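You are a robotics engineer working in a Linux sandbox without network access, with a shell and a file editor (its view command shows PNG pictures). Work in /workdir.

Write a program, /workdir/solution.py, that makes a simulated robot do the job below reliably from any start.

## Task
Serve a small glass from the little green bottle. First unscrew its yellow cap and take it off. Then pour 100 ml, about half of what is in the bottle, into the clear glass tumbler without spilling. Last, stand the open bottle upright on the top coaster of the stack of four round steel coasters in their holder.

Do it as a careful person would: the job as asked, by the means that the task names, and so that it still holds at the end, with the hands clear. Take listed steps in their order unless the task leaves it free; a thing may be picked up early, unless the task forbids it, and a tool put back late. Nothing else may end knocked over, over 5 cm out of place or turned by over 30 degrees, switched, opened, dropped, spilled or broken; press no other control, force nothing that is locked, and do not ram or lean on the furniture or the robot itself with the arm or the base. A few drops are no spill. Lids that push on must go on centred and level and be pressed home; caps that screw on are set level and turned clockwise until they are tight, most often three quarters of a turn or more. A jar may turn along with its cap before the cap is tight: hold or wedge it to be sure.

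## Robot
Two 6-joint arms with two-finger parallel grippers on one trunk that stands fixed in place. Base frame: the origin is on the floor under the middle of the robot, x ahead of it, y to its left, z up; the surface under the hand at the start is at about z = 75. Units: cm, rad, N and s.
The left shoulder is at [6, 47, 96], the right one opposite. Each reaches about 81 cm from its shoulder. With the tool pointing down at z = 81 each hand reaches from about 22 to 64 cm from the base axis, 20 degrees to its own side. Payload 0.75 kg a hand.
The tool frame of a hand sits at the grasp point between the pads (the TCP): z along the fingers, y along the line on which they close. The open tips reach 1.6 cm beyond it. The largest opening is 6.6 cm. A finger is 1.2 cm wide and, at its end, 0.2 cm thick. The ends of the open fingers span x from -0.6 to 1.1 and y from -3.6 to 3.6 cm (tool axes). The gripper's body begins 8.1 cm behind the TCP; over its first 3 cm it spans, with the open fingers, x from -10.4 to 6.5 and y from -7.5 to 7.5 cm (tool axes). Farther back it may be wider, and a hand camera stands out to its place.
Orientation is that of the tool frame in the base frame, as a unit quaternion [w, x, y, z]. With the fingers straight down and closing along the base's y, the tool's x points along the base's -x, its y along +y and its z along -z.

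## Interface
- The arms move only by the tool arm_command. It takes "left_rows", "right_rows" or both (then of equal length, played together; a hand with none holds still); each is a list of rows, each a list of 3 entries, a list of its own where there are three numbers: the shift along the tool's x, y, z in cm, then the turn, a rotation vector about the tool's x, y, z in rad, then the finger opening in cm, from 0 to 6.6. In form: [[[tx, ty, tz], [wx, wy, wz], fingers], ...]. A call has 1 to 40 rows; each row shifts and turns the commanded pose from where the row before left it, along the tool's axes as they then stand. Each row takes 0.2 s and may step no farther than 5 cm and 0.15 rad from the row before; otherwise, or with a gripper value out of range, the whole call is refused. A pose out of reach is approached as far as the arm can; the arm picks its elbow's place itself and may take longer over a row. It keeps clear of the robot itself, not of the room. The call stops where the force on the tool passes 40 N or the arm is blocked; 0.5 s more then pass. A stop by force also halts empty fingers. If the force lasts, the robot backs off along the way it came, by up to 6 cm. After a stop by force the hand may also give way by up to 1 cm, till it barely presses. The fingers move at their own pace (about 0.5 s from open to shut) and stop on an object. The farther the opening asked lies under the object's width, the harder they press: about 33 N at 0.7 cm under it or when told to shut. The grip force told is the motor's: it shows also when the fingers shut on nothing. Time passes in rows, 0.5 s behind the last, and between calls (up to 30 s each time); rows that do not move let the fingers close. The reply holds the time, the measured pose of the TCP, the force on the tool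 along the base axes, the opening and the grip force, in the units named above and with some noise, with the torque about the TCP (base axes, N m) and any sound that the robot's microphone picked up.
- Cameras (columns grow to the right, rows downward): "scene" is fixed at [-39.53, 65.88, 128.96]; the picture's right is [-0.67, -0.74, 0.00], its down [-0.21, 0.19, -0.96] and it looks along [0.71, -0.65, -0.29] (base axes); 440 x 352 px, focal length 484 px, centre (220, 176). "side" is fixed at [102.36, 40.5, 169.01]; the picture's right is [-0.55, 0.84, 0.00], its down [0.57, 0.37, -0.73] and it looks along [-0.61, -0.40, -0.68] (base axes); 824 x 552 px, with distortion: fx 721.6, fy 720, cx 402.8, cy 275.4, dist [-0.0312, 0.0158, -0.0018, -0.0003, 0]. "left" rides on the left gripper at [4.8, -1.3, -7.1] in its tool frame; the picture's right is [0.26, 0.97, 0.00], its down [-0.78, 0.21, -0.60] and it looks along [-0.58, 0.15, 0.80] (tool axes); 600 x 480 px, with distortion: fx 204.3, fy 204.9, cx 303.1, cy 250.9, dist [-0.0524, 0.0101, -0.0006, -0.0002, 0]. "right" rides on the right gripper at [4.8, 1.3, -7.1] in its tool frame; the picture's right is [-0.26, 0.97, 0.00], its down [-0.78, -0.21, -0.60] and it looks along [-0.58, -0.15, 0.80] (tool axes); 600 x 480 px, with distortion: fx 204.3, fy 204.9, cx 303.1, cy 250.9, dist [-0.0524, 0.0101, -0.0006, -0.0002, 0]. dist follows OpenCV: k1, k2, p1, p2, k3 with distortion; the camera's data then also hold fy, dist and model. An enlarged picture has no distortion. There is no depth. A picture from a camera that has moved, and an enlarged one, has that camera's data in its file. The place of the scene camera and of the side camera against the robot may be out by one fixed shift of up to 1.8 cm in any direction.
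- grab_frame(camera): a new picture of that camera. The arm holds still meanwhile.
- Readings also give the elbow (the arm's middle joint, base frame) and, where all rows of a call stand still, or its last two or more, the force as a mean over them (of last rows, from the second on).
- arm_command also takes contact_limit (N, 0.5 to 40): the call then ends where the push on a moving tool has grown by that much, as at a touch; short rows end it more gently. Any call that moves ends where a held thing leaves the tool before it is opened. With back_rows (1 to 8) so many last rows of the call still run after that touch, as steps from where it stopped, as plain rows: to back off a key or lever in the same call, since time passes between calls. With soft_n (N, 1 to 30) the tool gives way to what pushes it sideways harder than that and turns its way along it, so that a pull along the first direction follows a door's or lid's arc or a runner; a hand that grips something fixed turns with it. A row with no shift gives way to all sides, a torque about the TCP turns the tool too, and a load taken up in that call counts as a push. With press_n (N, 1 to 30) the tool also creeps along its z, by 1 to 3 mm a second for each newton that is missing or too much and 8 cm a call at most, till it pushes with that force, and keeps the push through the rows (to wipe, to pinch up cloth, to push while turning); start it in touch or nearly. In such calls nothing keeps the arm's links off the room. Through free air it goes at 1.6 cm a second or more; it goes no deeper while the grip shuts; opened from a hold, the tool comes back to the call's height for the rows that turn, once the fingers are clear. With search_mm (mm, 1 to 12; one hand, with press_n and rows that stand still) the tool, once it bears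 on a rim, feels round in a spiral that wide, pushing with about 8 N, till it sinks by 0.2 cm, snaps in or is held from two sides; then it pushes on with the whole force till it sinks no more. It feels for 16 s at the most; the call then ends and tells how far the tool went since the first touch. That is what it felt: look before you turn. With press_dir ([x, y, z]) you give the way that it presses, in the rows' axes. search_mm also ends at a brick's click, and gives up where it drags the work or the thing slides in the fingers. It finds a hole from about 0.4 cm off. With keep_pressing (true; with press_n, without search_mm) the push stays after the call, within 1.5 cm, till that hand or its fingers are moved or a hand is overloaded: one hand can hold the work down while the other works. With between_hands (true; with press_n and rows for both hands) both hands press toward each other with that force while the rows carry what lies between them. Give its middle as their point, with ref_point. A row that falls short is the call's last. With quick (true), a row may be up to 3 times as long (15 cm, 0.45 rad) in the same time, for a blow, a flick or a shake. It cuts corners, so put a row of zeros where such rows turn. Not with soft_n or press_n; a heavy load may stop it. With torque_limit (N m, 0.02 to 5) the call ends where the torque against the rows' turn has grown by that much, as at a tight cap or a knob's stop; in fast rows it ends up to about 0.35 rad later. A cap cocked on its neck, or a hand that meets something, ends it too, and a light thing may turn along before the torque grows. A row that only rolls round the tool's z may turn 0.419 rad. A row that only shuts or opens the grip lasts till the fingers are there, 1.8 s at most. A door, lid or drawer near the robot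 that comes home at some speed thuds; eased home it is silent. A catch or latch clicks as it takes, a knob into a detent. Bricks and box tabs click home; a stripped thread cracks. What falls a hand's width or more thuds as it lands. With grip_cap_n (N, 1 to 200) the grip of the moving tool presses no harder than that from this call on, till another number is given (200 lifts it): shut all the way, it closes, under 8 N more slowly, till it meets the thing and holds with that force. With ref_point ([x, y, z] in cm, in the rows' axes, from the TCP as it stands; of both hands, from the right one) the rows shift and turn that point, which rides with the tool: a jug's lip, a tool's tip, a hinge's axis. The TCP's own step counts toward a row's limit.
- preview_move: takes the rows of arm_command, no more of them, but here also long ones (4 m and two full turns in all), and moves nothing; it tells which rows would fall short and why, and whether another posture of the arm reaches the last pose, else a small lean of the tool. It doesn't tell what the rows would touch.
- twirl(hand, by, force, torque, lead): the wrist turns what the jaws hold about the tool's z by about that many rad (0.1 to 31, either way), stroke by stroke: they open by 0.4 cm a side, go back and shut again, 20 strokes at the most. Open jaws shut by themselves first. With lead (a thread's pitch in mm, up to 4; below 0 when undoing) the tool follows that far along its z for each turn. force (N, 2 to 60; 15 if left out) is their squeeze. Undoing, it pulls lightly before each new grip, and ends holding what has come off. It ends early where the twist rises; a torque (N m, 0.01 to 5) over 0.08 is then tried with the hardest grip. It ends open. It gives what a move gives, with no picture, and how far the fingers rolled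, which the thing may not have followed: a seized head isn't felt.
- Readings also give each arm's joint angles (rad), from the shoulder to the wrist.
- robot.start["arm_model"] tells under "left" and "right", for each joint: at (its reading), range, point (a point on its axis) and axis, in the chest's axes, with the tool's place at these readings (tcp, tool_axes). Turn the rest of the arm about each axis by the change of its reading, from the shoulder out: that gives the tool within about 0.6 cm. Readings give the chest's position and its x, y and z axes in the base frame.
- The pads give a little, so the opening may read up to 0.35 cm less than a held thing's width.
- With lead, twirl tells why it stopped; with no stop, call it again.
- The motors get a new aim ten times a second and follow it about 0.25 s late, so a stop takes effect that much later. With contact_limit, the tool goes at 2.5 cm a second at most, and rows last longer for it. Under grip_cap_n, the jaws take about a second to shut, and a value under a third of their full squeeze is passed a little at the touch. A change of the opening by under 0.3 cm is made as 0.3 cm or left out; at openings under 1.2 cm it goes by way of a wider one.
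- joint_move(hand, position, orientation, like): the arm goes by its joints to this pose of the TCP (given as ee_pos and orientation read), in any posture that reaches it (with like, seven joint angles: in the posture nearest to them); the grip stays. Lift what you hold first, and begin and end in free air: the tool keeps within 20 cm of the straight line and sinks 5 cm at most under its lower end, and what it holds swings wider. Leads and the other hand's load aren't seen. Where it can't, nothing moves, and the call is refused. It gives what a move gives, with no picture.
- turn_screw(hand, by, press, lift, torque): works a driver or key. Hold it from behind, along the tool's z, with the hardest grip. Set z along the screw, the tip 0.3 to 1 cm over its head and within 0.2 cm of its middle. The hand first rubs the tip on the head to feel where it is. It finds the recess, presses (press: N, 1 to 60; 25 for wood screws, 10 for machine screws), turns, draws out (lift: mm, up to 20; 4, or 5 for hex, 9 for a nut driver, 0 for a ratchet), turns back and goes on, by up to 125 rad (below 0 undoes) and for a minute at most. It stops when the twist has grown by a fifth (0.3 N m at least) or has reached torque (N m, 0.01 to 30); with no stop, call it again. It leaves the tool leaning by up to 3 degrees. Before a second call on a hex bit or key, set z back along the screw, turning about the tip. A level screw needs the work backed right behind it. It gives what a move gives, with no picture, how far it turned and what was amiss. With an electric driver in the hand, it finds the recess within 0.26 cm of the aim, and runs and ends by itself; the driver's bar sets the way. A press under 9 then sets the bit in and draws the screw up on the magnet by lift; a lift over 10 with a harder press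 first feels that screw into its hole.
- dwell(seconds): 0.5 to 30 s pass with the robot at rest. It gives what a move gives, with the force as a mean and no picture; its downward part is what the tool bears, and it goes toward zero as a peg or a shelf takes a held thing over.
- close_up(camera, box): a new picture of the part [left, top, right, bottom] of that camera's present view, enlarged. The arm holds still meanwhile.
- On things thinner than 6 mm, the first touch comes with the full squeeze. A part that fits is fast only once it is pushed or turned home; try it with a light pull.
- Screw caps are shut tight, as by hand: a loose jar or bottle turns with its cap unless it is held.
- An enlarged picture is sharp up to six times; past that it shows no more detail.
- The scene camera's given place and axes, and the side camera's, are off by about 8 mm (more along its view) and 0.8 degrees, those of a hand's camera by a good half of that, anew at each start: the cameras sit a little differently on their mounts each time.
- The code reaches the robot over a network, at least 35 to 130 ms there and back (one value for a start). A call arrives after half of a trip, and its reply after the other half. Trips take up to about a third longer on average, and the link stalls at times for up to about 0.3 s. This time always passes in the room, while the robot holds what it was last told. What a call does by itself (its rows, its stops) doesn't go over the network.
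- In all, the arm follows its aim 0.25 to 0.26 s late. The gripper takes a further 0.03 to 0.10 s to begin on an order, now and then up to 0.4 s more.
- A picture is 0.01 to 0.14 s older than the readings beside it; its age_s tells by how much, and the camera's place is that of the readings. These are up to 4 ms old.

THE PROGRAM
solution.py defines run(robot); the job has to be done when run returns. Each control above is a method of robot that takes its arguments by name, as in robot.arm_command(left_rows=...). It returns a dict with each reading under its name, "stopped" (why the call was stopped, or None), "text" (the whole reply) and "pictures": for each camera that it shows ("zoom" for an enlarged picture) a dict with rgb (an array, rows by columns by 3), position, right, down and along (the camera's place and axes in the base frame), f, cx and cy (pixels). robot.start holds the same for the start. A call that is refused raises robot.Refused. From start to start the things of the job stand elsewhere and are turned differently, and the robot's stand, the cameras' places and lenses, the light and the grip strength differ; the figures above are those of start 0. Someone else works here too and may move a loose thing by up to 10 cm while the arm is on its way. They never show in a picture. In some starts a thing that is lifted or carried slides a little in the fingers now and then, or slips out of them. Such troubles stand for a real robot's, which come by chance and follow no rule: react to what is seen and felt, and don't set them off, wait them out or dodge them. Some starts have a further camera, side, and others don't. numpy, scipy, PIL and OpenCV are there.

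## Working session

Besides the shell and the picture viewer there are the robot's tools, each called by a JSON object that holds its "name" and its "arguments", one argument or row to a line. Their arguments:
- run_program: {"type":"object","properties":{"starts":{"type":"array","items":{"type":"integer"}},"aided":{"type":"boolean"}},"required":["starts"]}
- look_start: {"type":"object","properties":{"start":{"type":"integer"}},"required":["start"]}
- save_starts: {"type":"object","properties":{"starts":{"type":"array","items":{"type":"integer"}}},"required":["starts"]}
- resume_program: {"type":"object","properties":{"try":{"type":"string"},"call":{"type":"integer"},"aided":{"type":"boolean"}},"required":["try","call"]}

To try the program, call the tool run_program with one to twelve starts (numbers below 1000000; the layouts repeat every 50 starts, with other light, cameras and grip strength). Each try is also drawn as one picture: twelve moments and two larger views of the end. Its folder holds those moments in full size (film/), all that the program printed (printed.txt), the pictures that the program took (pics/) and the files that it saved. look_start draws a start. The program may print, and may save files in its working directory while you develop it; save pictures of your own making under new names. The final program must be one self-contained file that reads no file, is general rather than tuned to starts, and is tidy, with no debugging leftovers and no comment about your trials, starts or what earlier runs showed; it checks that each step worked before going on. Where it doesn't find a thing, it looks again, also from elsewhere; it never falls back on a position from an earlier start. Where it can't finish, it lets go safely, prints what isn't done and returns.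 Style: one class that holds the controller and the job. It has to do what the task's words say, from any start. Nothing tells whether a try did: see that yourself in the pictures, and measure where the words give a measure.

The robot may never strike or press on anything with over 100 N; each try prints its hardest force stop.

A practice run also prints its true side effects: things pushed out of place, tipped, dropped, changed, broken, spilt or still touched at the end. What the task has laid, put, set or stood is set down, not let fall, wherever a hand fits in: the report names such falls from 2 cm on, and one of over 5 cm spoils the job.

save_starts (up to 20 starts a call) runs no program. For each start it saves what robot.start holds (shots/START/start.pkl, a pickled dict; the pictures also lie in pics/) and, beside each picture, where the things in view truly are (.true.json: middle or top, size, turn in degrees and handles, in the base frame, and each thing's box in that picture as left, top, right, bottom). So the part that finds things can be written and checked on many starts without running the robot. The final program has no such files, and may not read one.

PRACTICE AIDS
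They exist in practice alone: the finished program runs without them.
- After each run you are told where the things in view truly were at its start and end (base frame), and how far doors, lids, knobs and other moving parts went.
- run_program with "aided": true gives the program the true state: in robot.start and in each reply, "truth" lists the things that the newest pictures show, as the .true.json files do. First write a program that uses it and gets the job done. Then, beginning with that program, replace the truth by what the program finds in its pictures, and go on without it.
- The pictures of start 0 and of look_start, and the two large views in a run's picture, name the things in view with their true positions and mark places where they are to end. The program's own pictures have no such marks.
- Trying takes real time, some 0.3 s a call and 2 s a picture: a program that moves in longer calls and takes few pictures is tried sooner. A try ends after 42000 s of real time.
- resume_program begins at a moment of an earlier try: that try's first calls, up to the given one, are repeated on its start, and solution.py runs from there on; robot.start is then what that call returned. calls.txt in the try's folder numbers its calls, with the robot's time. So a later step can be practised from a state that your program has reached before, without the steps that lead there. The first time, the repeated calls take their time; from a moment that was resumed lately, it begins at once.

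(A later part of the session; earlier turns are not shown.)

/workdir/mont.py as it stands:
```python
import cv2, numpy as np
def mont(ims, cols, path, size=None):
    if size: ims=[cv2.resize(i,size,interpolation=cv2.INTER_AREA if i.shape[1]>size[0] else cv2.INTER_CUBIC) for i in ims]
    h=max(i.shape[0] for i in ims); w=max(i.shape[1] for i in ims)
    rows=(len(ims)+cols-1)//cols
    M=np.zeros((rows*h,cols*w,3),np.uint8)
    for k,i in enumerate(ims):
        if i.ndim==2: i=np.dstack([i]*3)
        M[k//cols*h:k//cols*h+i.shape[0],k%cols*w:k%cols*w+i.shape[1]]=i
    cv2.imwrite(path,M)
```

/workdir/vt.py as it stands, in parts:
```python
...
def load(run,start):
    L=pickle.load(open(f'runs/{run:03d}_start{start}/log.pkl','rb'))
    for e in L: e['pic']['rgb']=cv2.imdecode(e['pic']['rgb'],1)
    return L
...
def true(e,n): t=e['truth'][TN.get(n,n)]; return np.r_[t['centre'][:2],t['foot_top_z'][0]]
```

```bash
cd /workdir && for s in 3 25; do grep -v " see \|side grip\|fingers\|TAKE" runs/015_start$s/notes.txt | sed 's/ w[0-9]* p[0-9]*\]/]/' | cut -c1-150; echo; done
```

```text
[27.2] 50 flex 2 [-1.81  0.39 -0.43] moved 1.5 [ 0.4   2.1  -0.69] 14.8 -12.8
[32.1] 50 down 5 [ 0.18  0.16 -0.43] moved 1.6 [ 0.42  2.1  -0.69] 0.9 2.2
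[37.0] 50 up(flexed) 5 [-1.98  0.04 -0.54] moved -1.4 [ 0.4   2.1  -0.69] 10.4 -15.7
[40.2] 50 extend 3 [-1.81 -0.92 -0.54] moved -1.4 [ 0.4   2.08 -0.69] -1.3 -14.7
[42.6] 50 up(ext) 2 [-1.89 -0.64 -0.37] moved -1.7 [ 0.37  2.07 -0.69] 6.1 -12.7
[45.8] 50 flex(up) 3 [-1.61 -0.01 -0.43] moved 1.8 [ 0.36  2.1  -0.69] 14.8 -15.1
[50.6] 50 down(flexed) 5 [ 0.33 -0.24 -0.37] moved 1.7 [ 0.39  2.11 -0.69] -1.7 0.1
[55.8] 58 flex 3 [ 0.04  0.26 -0.45] moved 1.3 [ 0.62  1.77 -0.53] 4.1 1.7
[58.2] 58 down 2 [ 0.07  0.09 -0.45] moved 1.8 [ 0.65  1.77 -0.53] 2.8 1.4
[63.8] 58 up(flexed) 6 [-2.47 -0.03 -0.62] moved -1.7 [ 0.62  1.78 -0.53] 12.8 -13.4
[67.2] 58 extend 3 [-2.36 -0.83 -0.62] moved -1.6 [ 0.62  1.75 -0.53] -2.9 -12.8
[69.8] 58 up(ext) 2 [-2.84 -0.54 -0.62] moved -1.3 [ 0.6   1.74 -0.53] -2.1 -14.9
[72.9] 58 flex(up) 3 [-2.55  0.49 -0.34] moved 1.4 [ 0.59  1.77 -0.54] 17.8 -11.3
[78.4] 58 down(flexed) 6 [-0.13  0.14 -0.34] moved 1.8 [ 0.62  1.77 -0.54] -1.9 1.0
[84.3] 65 flex 4 [-0.34  0.26 -0.52] moved 2.0 [ 0.77  1.48 -0.4 ] 4.9 -1.0
[86.7] 65 down 2 [ 0.14 -0.03 -0.7 ] moved 1.3 [ 0.79  1.49 -0.39] -1.6 0.4
[93.0] 65 up(flexed) 7 [-2.94 -0.03 -0.81] moved -1.7 [ 0.76  1.49 -0.39] 14.2 -12.3
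[95.6] 65 extend 2 [-2.83 -0.4  -0.93] moved -1.4 [ 0.76  1.46 -0.39] -0.4 -14.2
[98.2] 65 up(ext) 2 [-3.08 -0.22 -0.93] moved -1.5 [ 0.73  1.46 -0.39] 6.6 -13.4
[101.4] 65 flex(up) 3 [-2.85  0.4  -0.7 ] moved 1.8 [ 0.73  1.49 -0.39] 20.4 -13.9
[107.0] 65 down(flexed) 6 [-0.37 -0.   -0.52] moved 1.7 [ 0.76  1.5  -0.4 ] -10.9 -0.8
[112.2] 70 flex 3 [-0.63  0.49 -0.83] moved 1.3 [ 0.91  1.19 -0.27] 7.1 1.0
[114.7] 70 down 2 [-0.44  0.37 -0.71] moved 1.6 [ 0.94  1.19 -0.27] 3.5 1.5
[120.4] 70 up(flexed) 6 [-3.26  0.2  -0.83] moved -1.4 [ 0.92  1.2  -0.27] 22.3 -13.1
[123.5] 70 extend 3 [-3.15 -0.82 -0.6 ] moved -1.4 [ 0.92  1.17 -0.27] 2.6 -13.2
[126.1] 70 up(ext) 2 [-3.34 -0.59 -0.6 ] moved -1.6 [ 0.89  1.17 -0.27] -0.5 -15.0
[129.3] 70 flex(up) 3 [-3.12  0.49 -0.71] moved 1.3 [ 0.88  1.19 -0.27] 24.6 -10.7
[135.0] 70 down(flexed) 6 [-0.35  0.09 -0.71] moved 1.4 [ 0.91  1.2  -0.27] -3.8 0.7
[139.7] 74 flex 3 [-0.94  0.56 -0.68] moved 1.5 [ 1.06  0.92 -0.14] 9.2 -1.0
[142.8] 74 down 3 [ 0.14  0.16 -0.45] moved 1.3 [ 1.08  0.93 -0.14] -1.6 4.4
[149.2] 74 up(flexed) 7 [-4.54  0.28 -0.97] moved -0.1 [ 1.08  0.93 -0.14] 32.1 -16.5
[152.6] 74 extend 3 [-4.43 -0.23 -0.85] moved -1.9 [ 1.08  0.89 -0.14] 2.3 -18.1
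[155.1] 74 up(ext) 2 [-6.05 -0.06 -0.97] moved -0.2 [ 1.08  0.89 -0.14] 31.4 -22.8
[156.1] STOP arm_command stopped in row 1 (left hand): the force on the tool passed its limit at 40 N (the readings are from after the stop); the comm
[158.6] 74 flex(up) 3 [-0.06  0.14  0.  ] moved 1.7 [ 1.08  0.92 -0.14] 6.4 -1.2
[161.0] 74 down(flexed) 2 [ 0.31 -0.21  0.17] moved 1.4 [ 1.1   0.93 -0.14] -4.8 -0.4
[166.6] 77 flex 4 [-0.1   0.26 -0.32] moved 1.4 [1.21 0.66 0.01] 8.9 0.8
[172.2] 77 down 6 [ 0.44 -0.31  0.08] moved 3.7 [ 1.27  0.67 -0.  ] 4.6 0.0
[180.3] STOP arm_command stopped in row 1 (left hand): the force on the tool passed its limit at 40 N (the readings are from after the stop); the comm
[185.1] 77 up(flexed) 15 [-3.49 -0.23 -0.4 ] moved -0.3 [1.27 0.68 0.01] 31.9 -16.5
[188.2] 77 extend 3 [-3.37 -0.91 -0.34] moved -1.7 [1.26 0.65 0.01] -0.8 -15.3
[190.2] STOP arm_command stopped in row 1 (left hand): the force on the tool passed its limit at 40 N (the readings are from after the stop); the comm
[193.5] 77 up(ext) 5 [-2.29 -0.29 -0.11] moved -0.1 [1.26 0.65 0.01] 36.0 -11.4
[195.1] 77 flex(up) 1 [-2.29 -0.29  0.06] moved 1.2 [1.26 0.67 0.01] 33.6 -12.1
[200.6] 77 down(flexed) 6 [ 0.48 -0.35  0.  ] moved 1.4 [1.29 0.67 0.01] -27.4 2.8
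[202.2] STOP joint_move stopped (left hand): the force on the tool passed its limit at 40 N (the readings are from after the stop); the commanded pose
[202.2] t: 202.2
left_ee_pos: [53.63, -2.56, 85.38]
left_orientation: [0.505, 0.353, 0.762, -0.198]
left_force: [-15.2, 17.0, 2.0]
left_moment: [-0.14, -0.17, -0.03]
left_gripper_width: 4.94
left_grip_force: 30.2
left_joint angles: [0.805, 0.846, 0.0, 1.361, -0.012, -0.211, -0.052]
left_elbow: [24.31, 28.01, 111.42]
right_ee_pos: [29.92, -35.45, 108.25]
right_orientation: [0.092, -0.228, 0.969, 0.025]
rig

[25.9] 50 flex 2 [-1.62  0.25 -0.46] moved 1.9 [ 0.39  2.11 -0.7 ] 14.9 -9.5
[29.8] 50 down 4 [ 0.06  0.13 -0.46] moved 1.3 [ 0.41  2.11 -0.7 ] -2.0 2.7
[34.5] 50 up(flexed) 5 [-1.65  0.02 -0.63] moved -1.9 [ 0.38  2.11 -0.69] 8.8 -14.5
[37.9] 50 extend 3 [-1.65 -0.67 -0.58] moved -1.7 [ 0.38  2.08 -0.7 ] -2.9 -16.1
[40.4] 50 up(ext) 2 [-1.84 -0.49 -0.46] moved -1.6 [ 0.35  2.08 -0.7 ] 3.4 -12.5
[43.5] 50 flex(up) 3 [-1.61  0.3  -0.46] moved 1.6 [ 0.35  2.11 -0.7 ] 14.7 -13.8
[48.4] 50 down(flexed) 5 [ 0.1   0.02 -0.23] moved 1.9 [ 0.38  2.11 -0.7 ] -3.1 0.2
[54.1] 58 flex 4 [-0.13  0.44 -0.51] moved 1.8 [ 0.62  1.78 -0.53] 4.3 -1.1
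[56.6] 58 down 2 [ 0.29  0.32 -0.56] moved 1.4 [ 0.65  1.78 -0.53] -1.0 -0.6
[62.2] 58 up(flexed) 6 [-2.3   0.21 -0.79] moved -1.6 [ 0.62  1.79 -0.53] 11.5 -14.9
[65.3] 58 extend 3 [-2.13 -0.7  -0.68] moved -1.5 [ 0.62  1.76 -0.53] -3.5 -12.0
[67.7] 58 up(ext) 2 [-2.44 -0.36 -0.56] moved -1.5 [ 0.59  1.75 -0.53] -0.4 -15.2
[70.8] 58 flex(up) 3 [-2.21  0.44 -0.51] moved 1.6 [ 0.59  1.78 -0.53] 17.0 -12.7
[76.4] 58 down(flexed) 6 [ 0.39 -0.08 -0.56] moved 1.6 [ 0.61  1.79 -0.53] -3.3 1.0
[81.3] 65 flex 3 [-0.06  0.24 -0.53] moved 1.4 [ 0.78  1.47 -0.4 ] 4.9 2.3
[83.0] 65 down 1 [-0.29  0.24 -0.53] moved 1.4 [ 0.8   1.47 -0.4 ] -3.5 0.6
[88.5] 65 up(flexed) 6 [-2.77  0.18 -0.82] moved -1.7 [ 0.77  1.47 -0.4 ] 18.5 -12.7
[91.6] 65 extend 3 [-2.6  -0.73 -0.59] moved -1.5 [ 0.77  1.44 -0.4 ] -2.5 -13.9
[94.0] 65 up(ext) 2 [-2.8  -0.56 -0.59] moved -1.6 [ 0.74  1.44 -0.4 ] 2.6 -15.4
[97.3] 65 flex(up) 3 [-2.57  0.24 -0.42] moved 1.6 [ 0.74  1.47 -0.4 ] 20.0 -10.3
[102.2] 65 down(flexed) 5 [-0.29 -0.05 -0.53] moved 1.3 [ 0.76  1.47 -0.4 ] -9.5 0.1
[106.9] 70 flex 3 [-0.33  0.33 -0.49] moved 1.4 [ 0.91  1.19 -0.27] 5.1 -0.8
[109.2] 70 down 2 [-0.14 -0.08 -0.78] moved 1.6 [ 0.94  1.2  -0.27] -9.6 0.1
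[115.8] 70 up(flexed) 7 [-3.22 -0.08 -0.89] moved -1.7 [ 0.91  1.2  -0.27] 14.6 -13.1
[119.0] 70 extend 3 [-2.99 -0.76 -0.66] moved -1.7 [ 0.91  1.17 -0.27] 5.8 -14.4
[120.5] 70 up(ext) 1 [-2.81 -0.76 -0.66] moved -1.4 [ 0.88  1.17 -0.27] 7.7 -12.9
[123.8] 70 flex(up) 3 [-2.58  0.04 -0.37] moved 1.6 [ 0.88  1.2  -0.27] 23.6 -8.2
[129.4] 70 down(flexed) 6 [ 0.01 -0.25 -0.37] moved 1.6 [ 0.91  1.2  -0.27] -3.5 -0.1
[134.1] 74 flex 3 [-0.41  0.1  -0.39] moved 1.3 [ 1.06  0.92 -0.14] 5.3 -0.7
[136.6] 74 down 2 [-0.22 -0.01 -0.39] moved 1.6 [ 1.09  0.92 -0.14] 3.2 1.4
[141.2] 74 up(flexed) 5 [-3.82 -0.07 -0.79] moved 0.0 [ 1.09  0.93 -0.13] 34.1 -15.5
[144.6] 74 extend 3 [-3.7  -0.86 -0.68] moved -1.6 [ 1.08  0.9  -0.14] 1.4 -16.7
[146.9] 74 up(ext) 2 [-5.45 -0.81 -0.68] moved -0.1 [ 1.08  0.9  -0.14] 28.4 -25.2
[147.9] STOP arm_command stopped in row 1 (left hand): the force on the tool passed its limit at 40 N (the readings are from after the stop); the comm
[150.4] 74 flex(up) 3 [0.   0.02 0.  ] moved 1.8 [ 1.08  0.93 -0.13] 4.6 -0.2
[156.0] 74 down(flexed) 6 [2.82 1.   0.57] moved 1.4 [ 1.11  0.91 -0.14] -23.8 14.2
[162.2] 77 flex 5 [1.21 1.87 0.84] moved 1.9 [ 1.23  0.66 -0.01] 23.0 8.5
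[167.9] 77 down 6 [5.29 1.75 1.65] moved 0.1 [ 1.23  0.66 -0.02] -26.9 25.3
[179.8] 77 up(flexed) 14 [-2.5   0.44 -0.24] moved -1.2 [1.21 0.68 0.01] 33.9 -11.2
[183.1] 77 extend 3 [-2.39 -0.13 -0.59] moved -1.8 [1.21 0.65 0.02] -11.4 -9.3
[187.4] STOP arm_command stopped in row 1 (left hand): the force on the tool passed its limit at 40 N (the readings are from after the stop); the comm
[194.2] STOP arm_command stopped in row 1 (left hand): the force on the tool passed its limit at 40 N (the readings are from after the stop); the comm
[196.5] 77 up(ext) 15 [-1.97  0.29 -0.69] moved -0.3 [1.2  0.65 0.04] 21.3 -8.3
[198.9] 77 flex(up) 2 [-1.8   0.48 -0.29] moved 1.6 [1.2  0.68 0.03] 19.6 -9.2
[209.3] 77 down(flexed) 12 [4.62 1.51 0.8 ] moved 1.4 [1.22 0.66 0.01] -12.4 24.6
[211.1] STOP joint_move stopped (left hand): the force on the tool passed its limit at 40 N (the readings are from after the stop); the commanded pose
[211.1] t: 211.1
left_ee_pos: [49.61, 1.15, 84.76]
left_orientation: [0.485, 0.357, 0.771, -0.205]
left_force: [-10.3, 10.4, 1.5]
left_moment: [-0.19, -0.13, 0.0]
left_gripper_width: 5.02
left_grip_force: 32.7
left_joint angles: [0.801, 0.714, 0.0, 1.639, -0.096, -0.321, 0.042]
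left_elbow: [22.81, 29.7, 114.79]
right_ee_pos: [29.82, -35.17, 108.15]
right_orientation: [0.093, -0.231, 0.968, 0.025]
right_fo
```

```bash
cd /workdir
cat vt.py; python - <<'EOF'
import json,glob,numpy as np
for s in range(30):
    T={}
    for f in glob.glob(f'/workdir/shots/{s}/pics/*.true.json'):
        j=json.load(open(f)); j=j if isinstance(j,list) else j.get('things',j)
        for t in j: T[t['name']]=t
    d=lambda n,y:np.hypot(T[n]['centre'][0]-6,T[n]['centre'][1]-y)
    b,t='smoothie bottle','tumbler'
    print(s,T[b]['centre'][:2],T[t]['centre'][:2],T['coaster holder']['centre'][1],f"bottle L{d(b,47):.0f} R{d(b,-47):.0f}  glass L{d(t,47):.1f} R{d(t,-47):.1f}", T.get('marble paperweight',{}).get('centre',[0,0])[:2])
EOF
```

```text
import pickle, glob, time, sys, numpy as np, cv2
from mont import mont
for f in sorted(glob.glob('src/[01]*.py')): exec(open(f).read())
np.set_printoptions(suppress=True,linewidth=200,precision=2)
def load(run,start):
    L=pickle.load(open(f'runs/{run:03d}_start{start}/log.pkl','rb'))
    for e in L: e['pic']['rgb']=cv2.imdecode(e['pic']['rgb'],1)
    return L
def starts(run): return sorted(int(d.split('start')[1]) for d in glob.glob(f'runs/{run:03d}_start*') if glob.glob(d+'/log.pkl'))
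def image(pic): return (255*(pic['rgb'][:,:,::-1]/255)**0.75).astype(np.uint8).copy()
def draw(pic,shape,fit,im=None,col=(255,255,0)):
    if im is None: im=image(pic)
    P,N,S=outline(shape,fit.foot,fit.axis,pic['position'])
    for u,v in project(pic,P):
        if 1<=u<im.shape[1]-2 and 1<=v<im.shape[0]-2: cv2.circle(im,(int(round(u)),int(round(v))),1,col,-1)
    return im
def label(im,t,s=0.66,flip=True):
    im=cv2.resize(im[::-1,::-1] if flip else im,None,fx=s,fy=s,interpolation=cv2.INTER_AREA); cv2.putText(im,t,(3,14),0,0.5,(255,255,0),1); return im
TN={'bottle':'smoothie bottle','coasters':'coaster holder','tumbler':'tumbler'}
SH={'bottle':CAPPED,'coasters':COASTERS,'tumbler':TUMBLER}
def true(e,n): t=e['truth'][TN.get(n,n)]; return np.r_[t['centre'][:2],t['foot_top_z'][0]]
0 [49.3, 3.4] [44.4, -10.3] 14.0 bottle L61 R66  glass L69.0 R53.1 [63.5, 21.9]
1 [38.5, 0.8] [59.4, -6.1] 19.0 bottle L56 R58  glass L75.3 R67.3 [58.3, 21.0]
2 [38.2, 6.9] [59.0, 5.8] 19.0 bottle L51 R63  glass L67.1 R74.8 [0, 0]
3 [35.4, -1.4] [55.5, -4.8] 14.0 bottle L57 R54  glass L71.6 R65.0 [63.5, 12.2]
4 [35.6, -3.4] [46.5, 4.4] 19.0 bottle L58 R53  glass L58.8 R65.4 [63.5, 11.9]
5 [45.4, 9.5] [55.7, 5.9] 19.0 bottle L54 R69  glass L64.5 R72.6 [0, 0]
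6 [40.4, -11.3] [50.7, -0.9] 14.0 bottle L68 R50  glass L65.5 R64.2 [0, 0]
7 [34.1, -9.3] [48.6, -2.0] 14.0 bottle L63 R47  glass L64.9 R62.0 [0, 0]
8 [47.6, -3.8] [58.9, -1.6] 14.0 bottle L66 R60  glass L71.8 R69.7 [68.0, 16.0]
9 [45.8, -2.5] [57.3, -2.2] 14.0 bottle L64 R60  glass L71.1 R68.1 [57.1, 16.0]
10 [48.3, -0.4] [43.8, -9.5] 14.0 bottle L64 R63  glass L68.0 R53.2 [0, 0]
11 [40.2, -4.9] [53.5, -0.8] 14.0 bottle L62 R54  glass L67.4 R66.3 [63.5, 20.8]
12 [46.2, 1.8] [59.7, -7.1] 14.0 bottle L60 R63  glass L76.2 R66.9 [63.5, 19.0]
13 [36.1, -11.5] [57.6, -2.2] 14.0 bottle L66 R47  glass L71.3 R68.3 [0, 0]
14 [34.4, 1.9] [50.6, -3.0] 19.0 bottle L53 R57  glass L67.0 R62.7 [63.5, 29.2]
15 [43.0, 4.7] [59.1, 0.9] 19.0 bottle L56 R64  glass L70.3 R71.5 [0, 0]
16 [36.8, 5.6] [48.4, 3.2] 19.0 bottle L52 R61  glass L61.0 R65.7 [0, 0]
17 [41.0, 6.7] [52.7, -1.4] 19.0 bottle L53 R64  glass L67.3 R65.3 [63.5, 24.2]
18 [40.9, 1.6] [58.9, 8.0] 19.0 bottle L57 R60  glass L65.7 R76.3 [0, 0]
19 [39.9, -8.6] [57.6, -1.2] 14.0 bottle L65 R51  glass L70.6 R69.0 [63.5, 20.3]
20 [48.4, -6.5] [59.1, -6.1] 19.0 bottle L68 R59  glass L75.1 R67.0 [63.5, 12.7]
21 [33.1, -9.4] [50.7, -1.4] 14.0 bottle L63 R46  glass L65.9 R63.9 [58.0, 16.0]
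22 [39.8, 1.3] [52.8, -2.6] 14.0 bottle L57 R59  glass L68.2 R64.5 [0, 0]
23 [33.4, -1.0] [50.4, -11.5] 14.0 bottle L55 R54  glass L73.4 R56.8 [58.8, 16.0]
24 [45.8, 8.2] [53.0, -5.4] 19.0 bottle L56 R68  glass L70.4 R62.8 [0, 0]
25 [42.2, -6.5] [57.4, -10.9] 14.0 bottle L65 R54  glass L77.4 R62.8 [0, 0]
26 [40.8, 5.6] [54.6, -3.3] 19.0 bottle L54 R63  glass L69.9 R65.4 [63.5, 16.1]
27 [39.6, -8.4] [51.1, 3.4] 14.0 bottle L65 R51  glass L62.7 R67.6 [63.5, 20.8]
28 [42.2, -9.2] [56.6, -4.8] 14.0 bottle L67 R52  glass L72.4 R65.9 [63.5, 10.3]
29 [37.5, -3.1] [51.7, -1.0] 19.0 bottle L59 R54  glass L66.3 R64.8 [63.5, 15.7]
```

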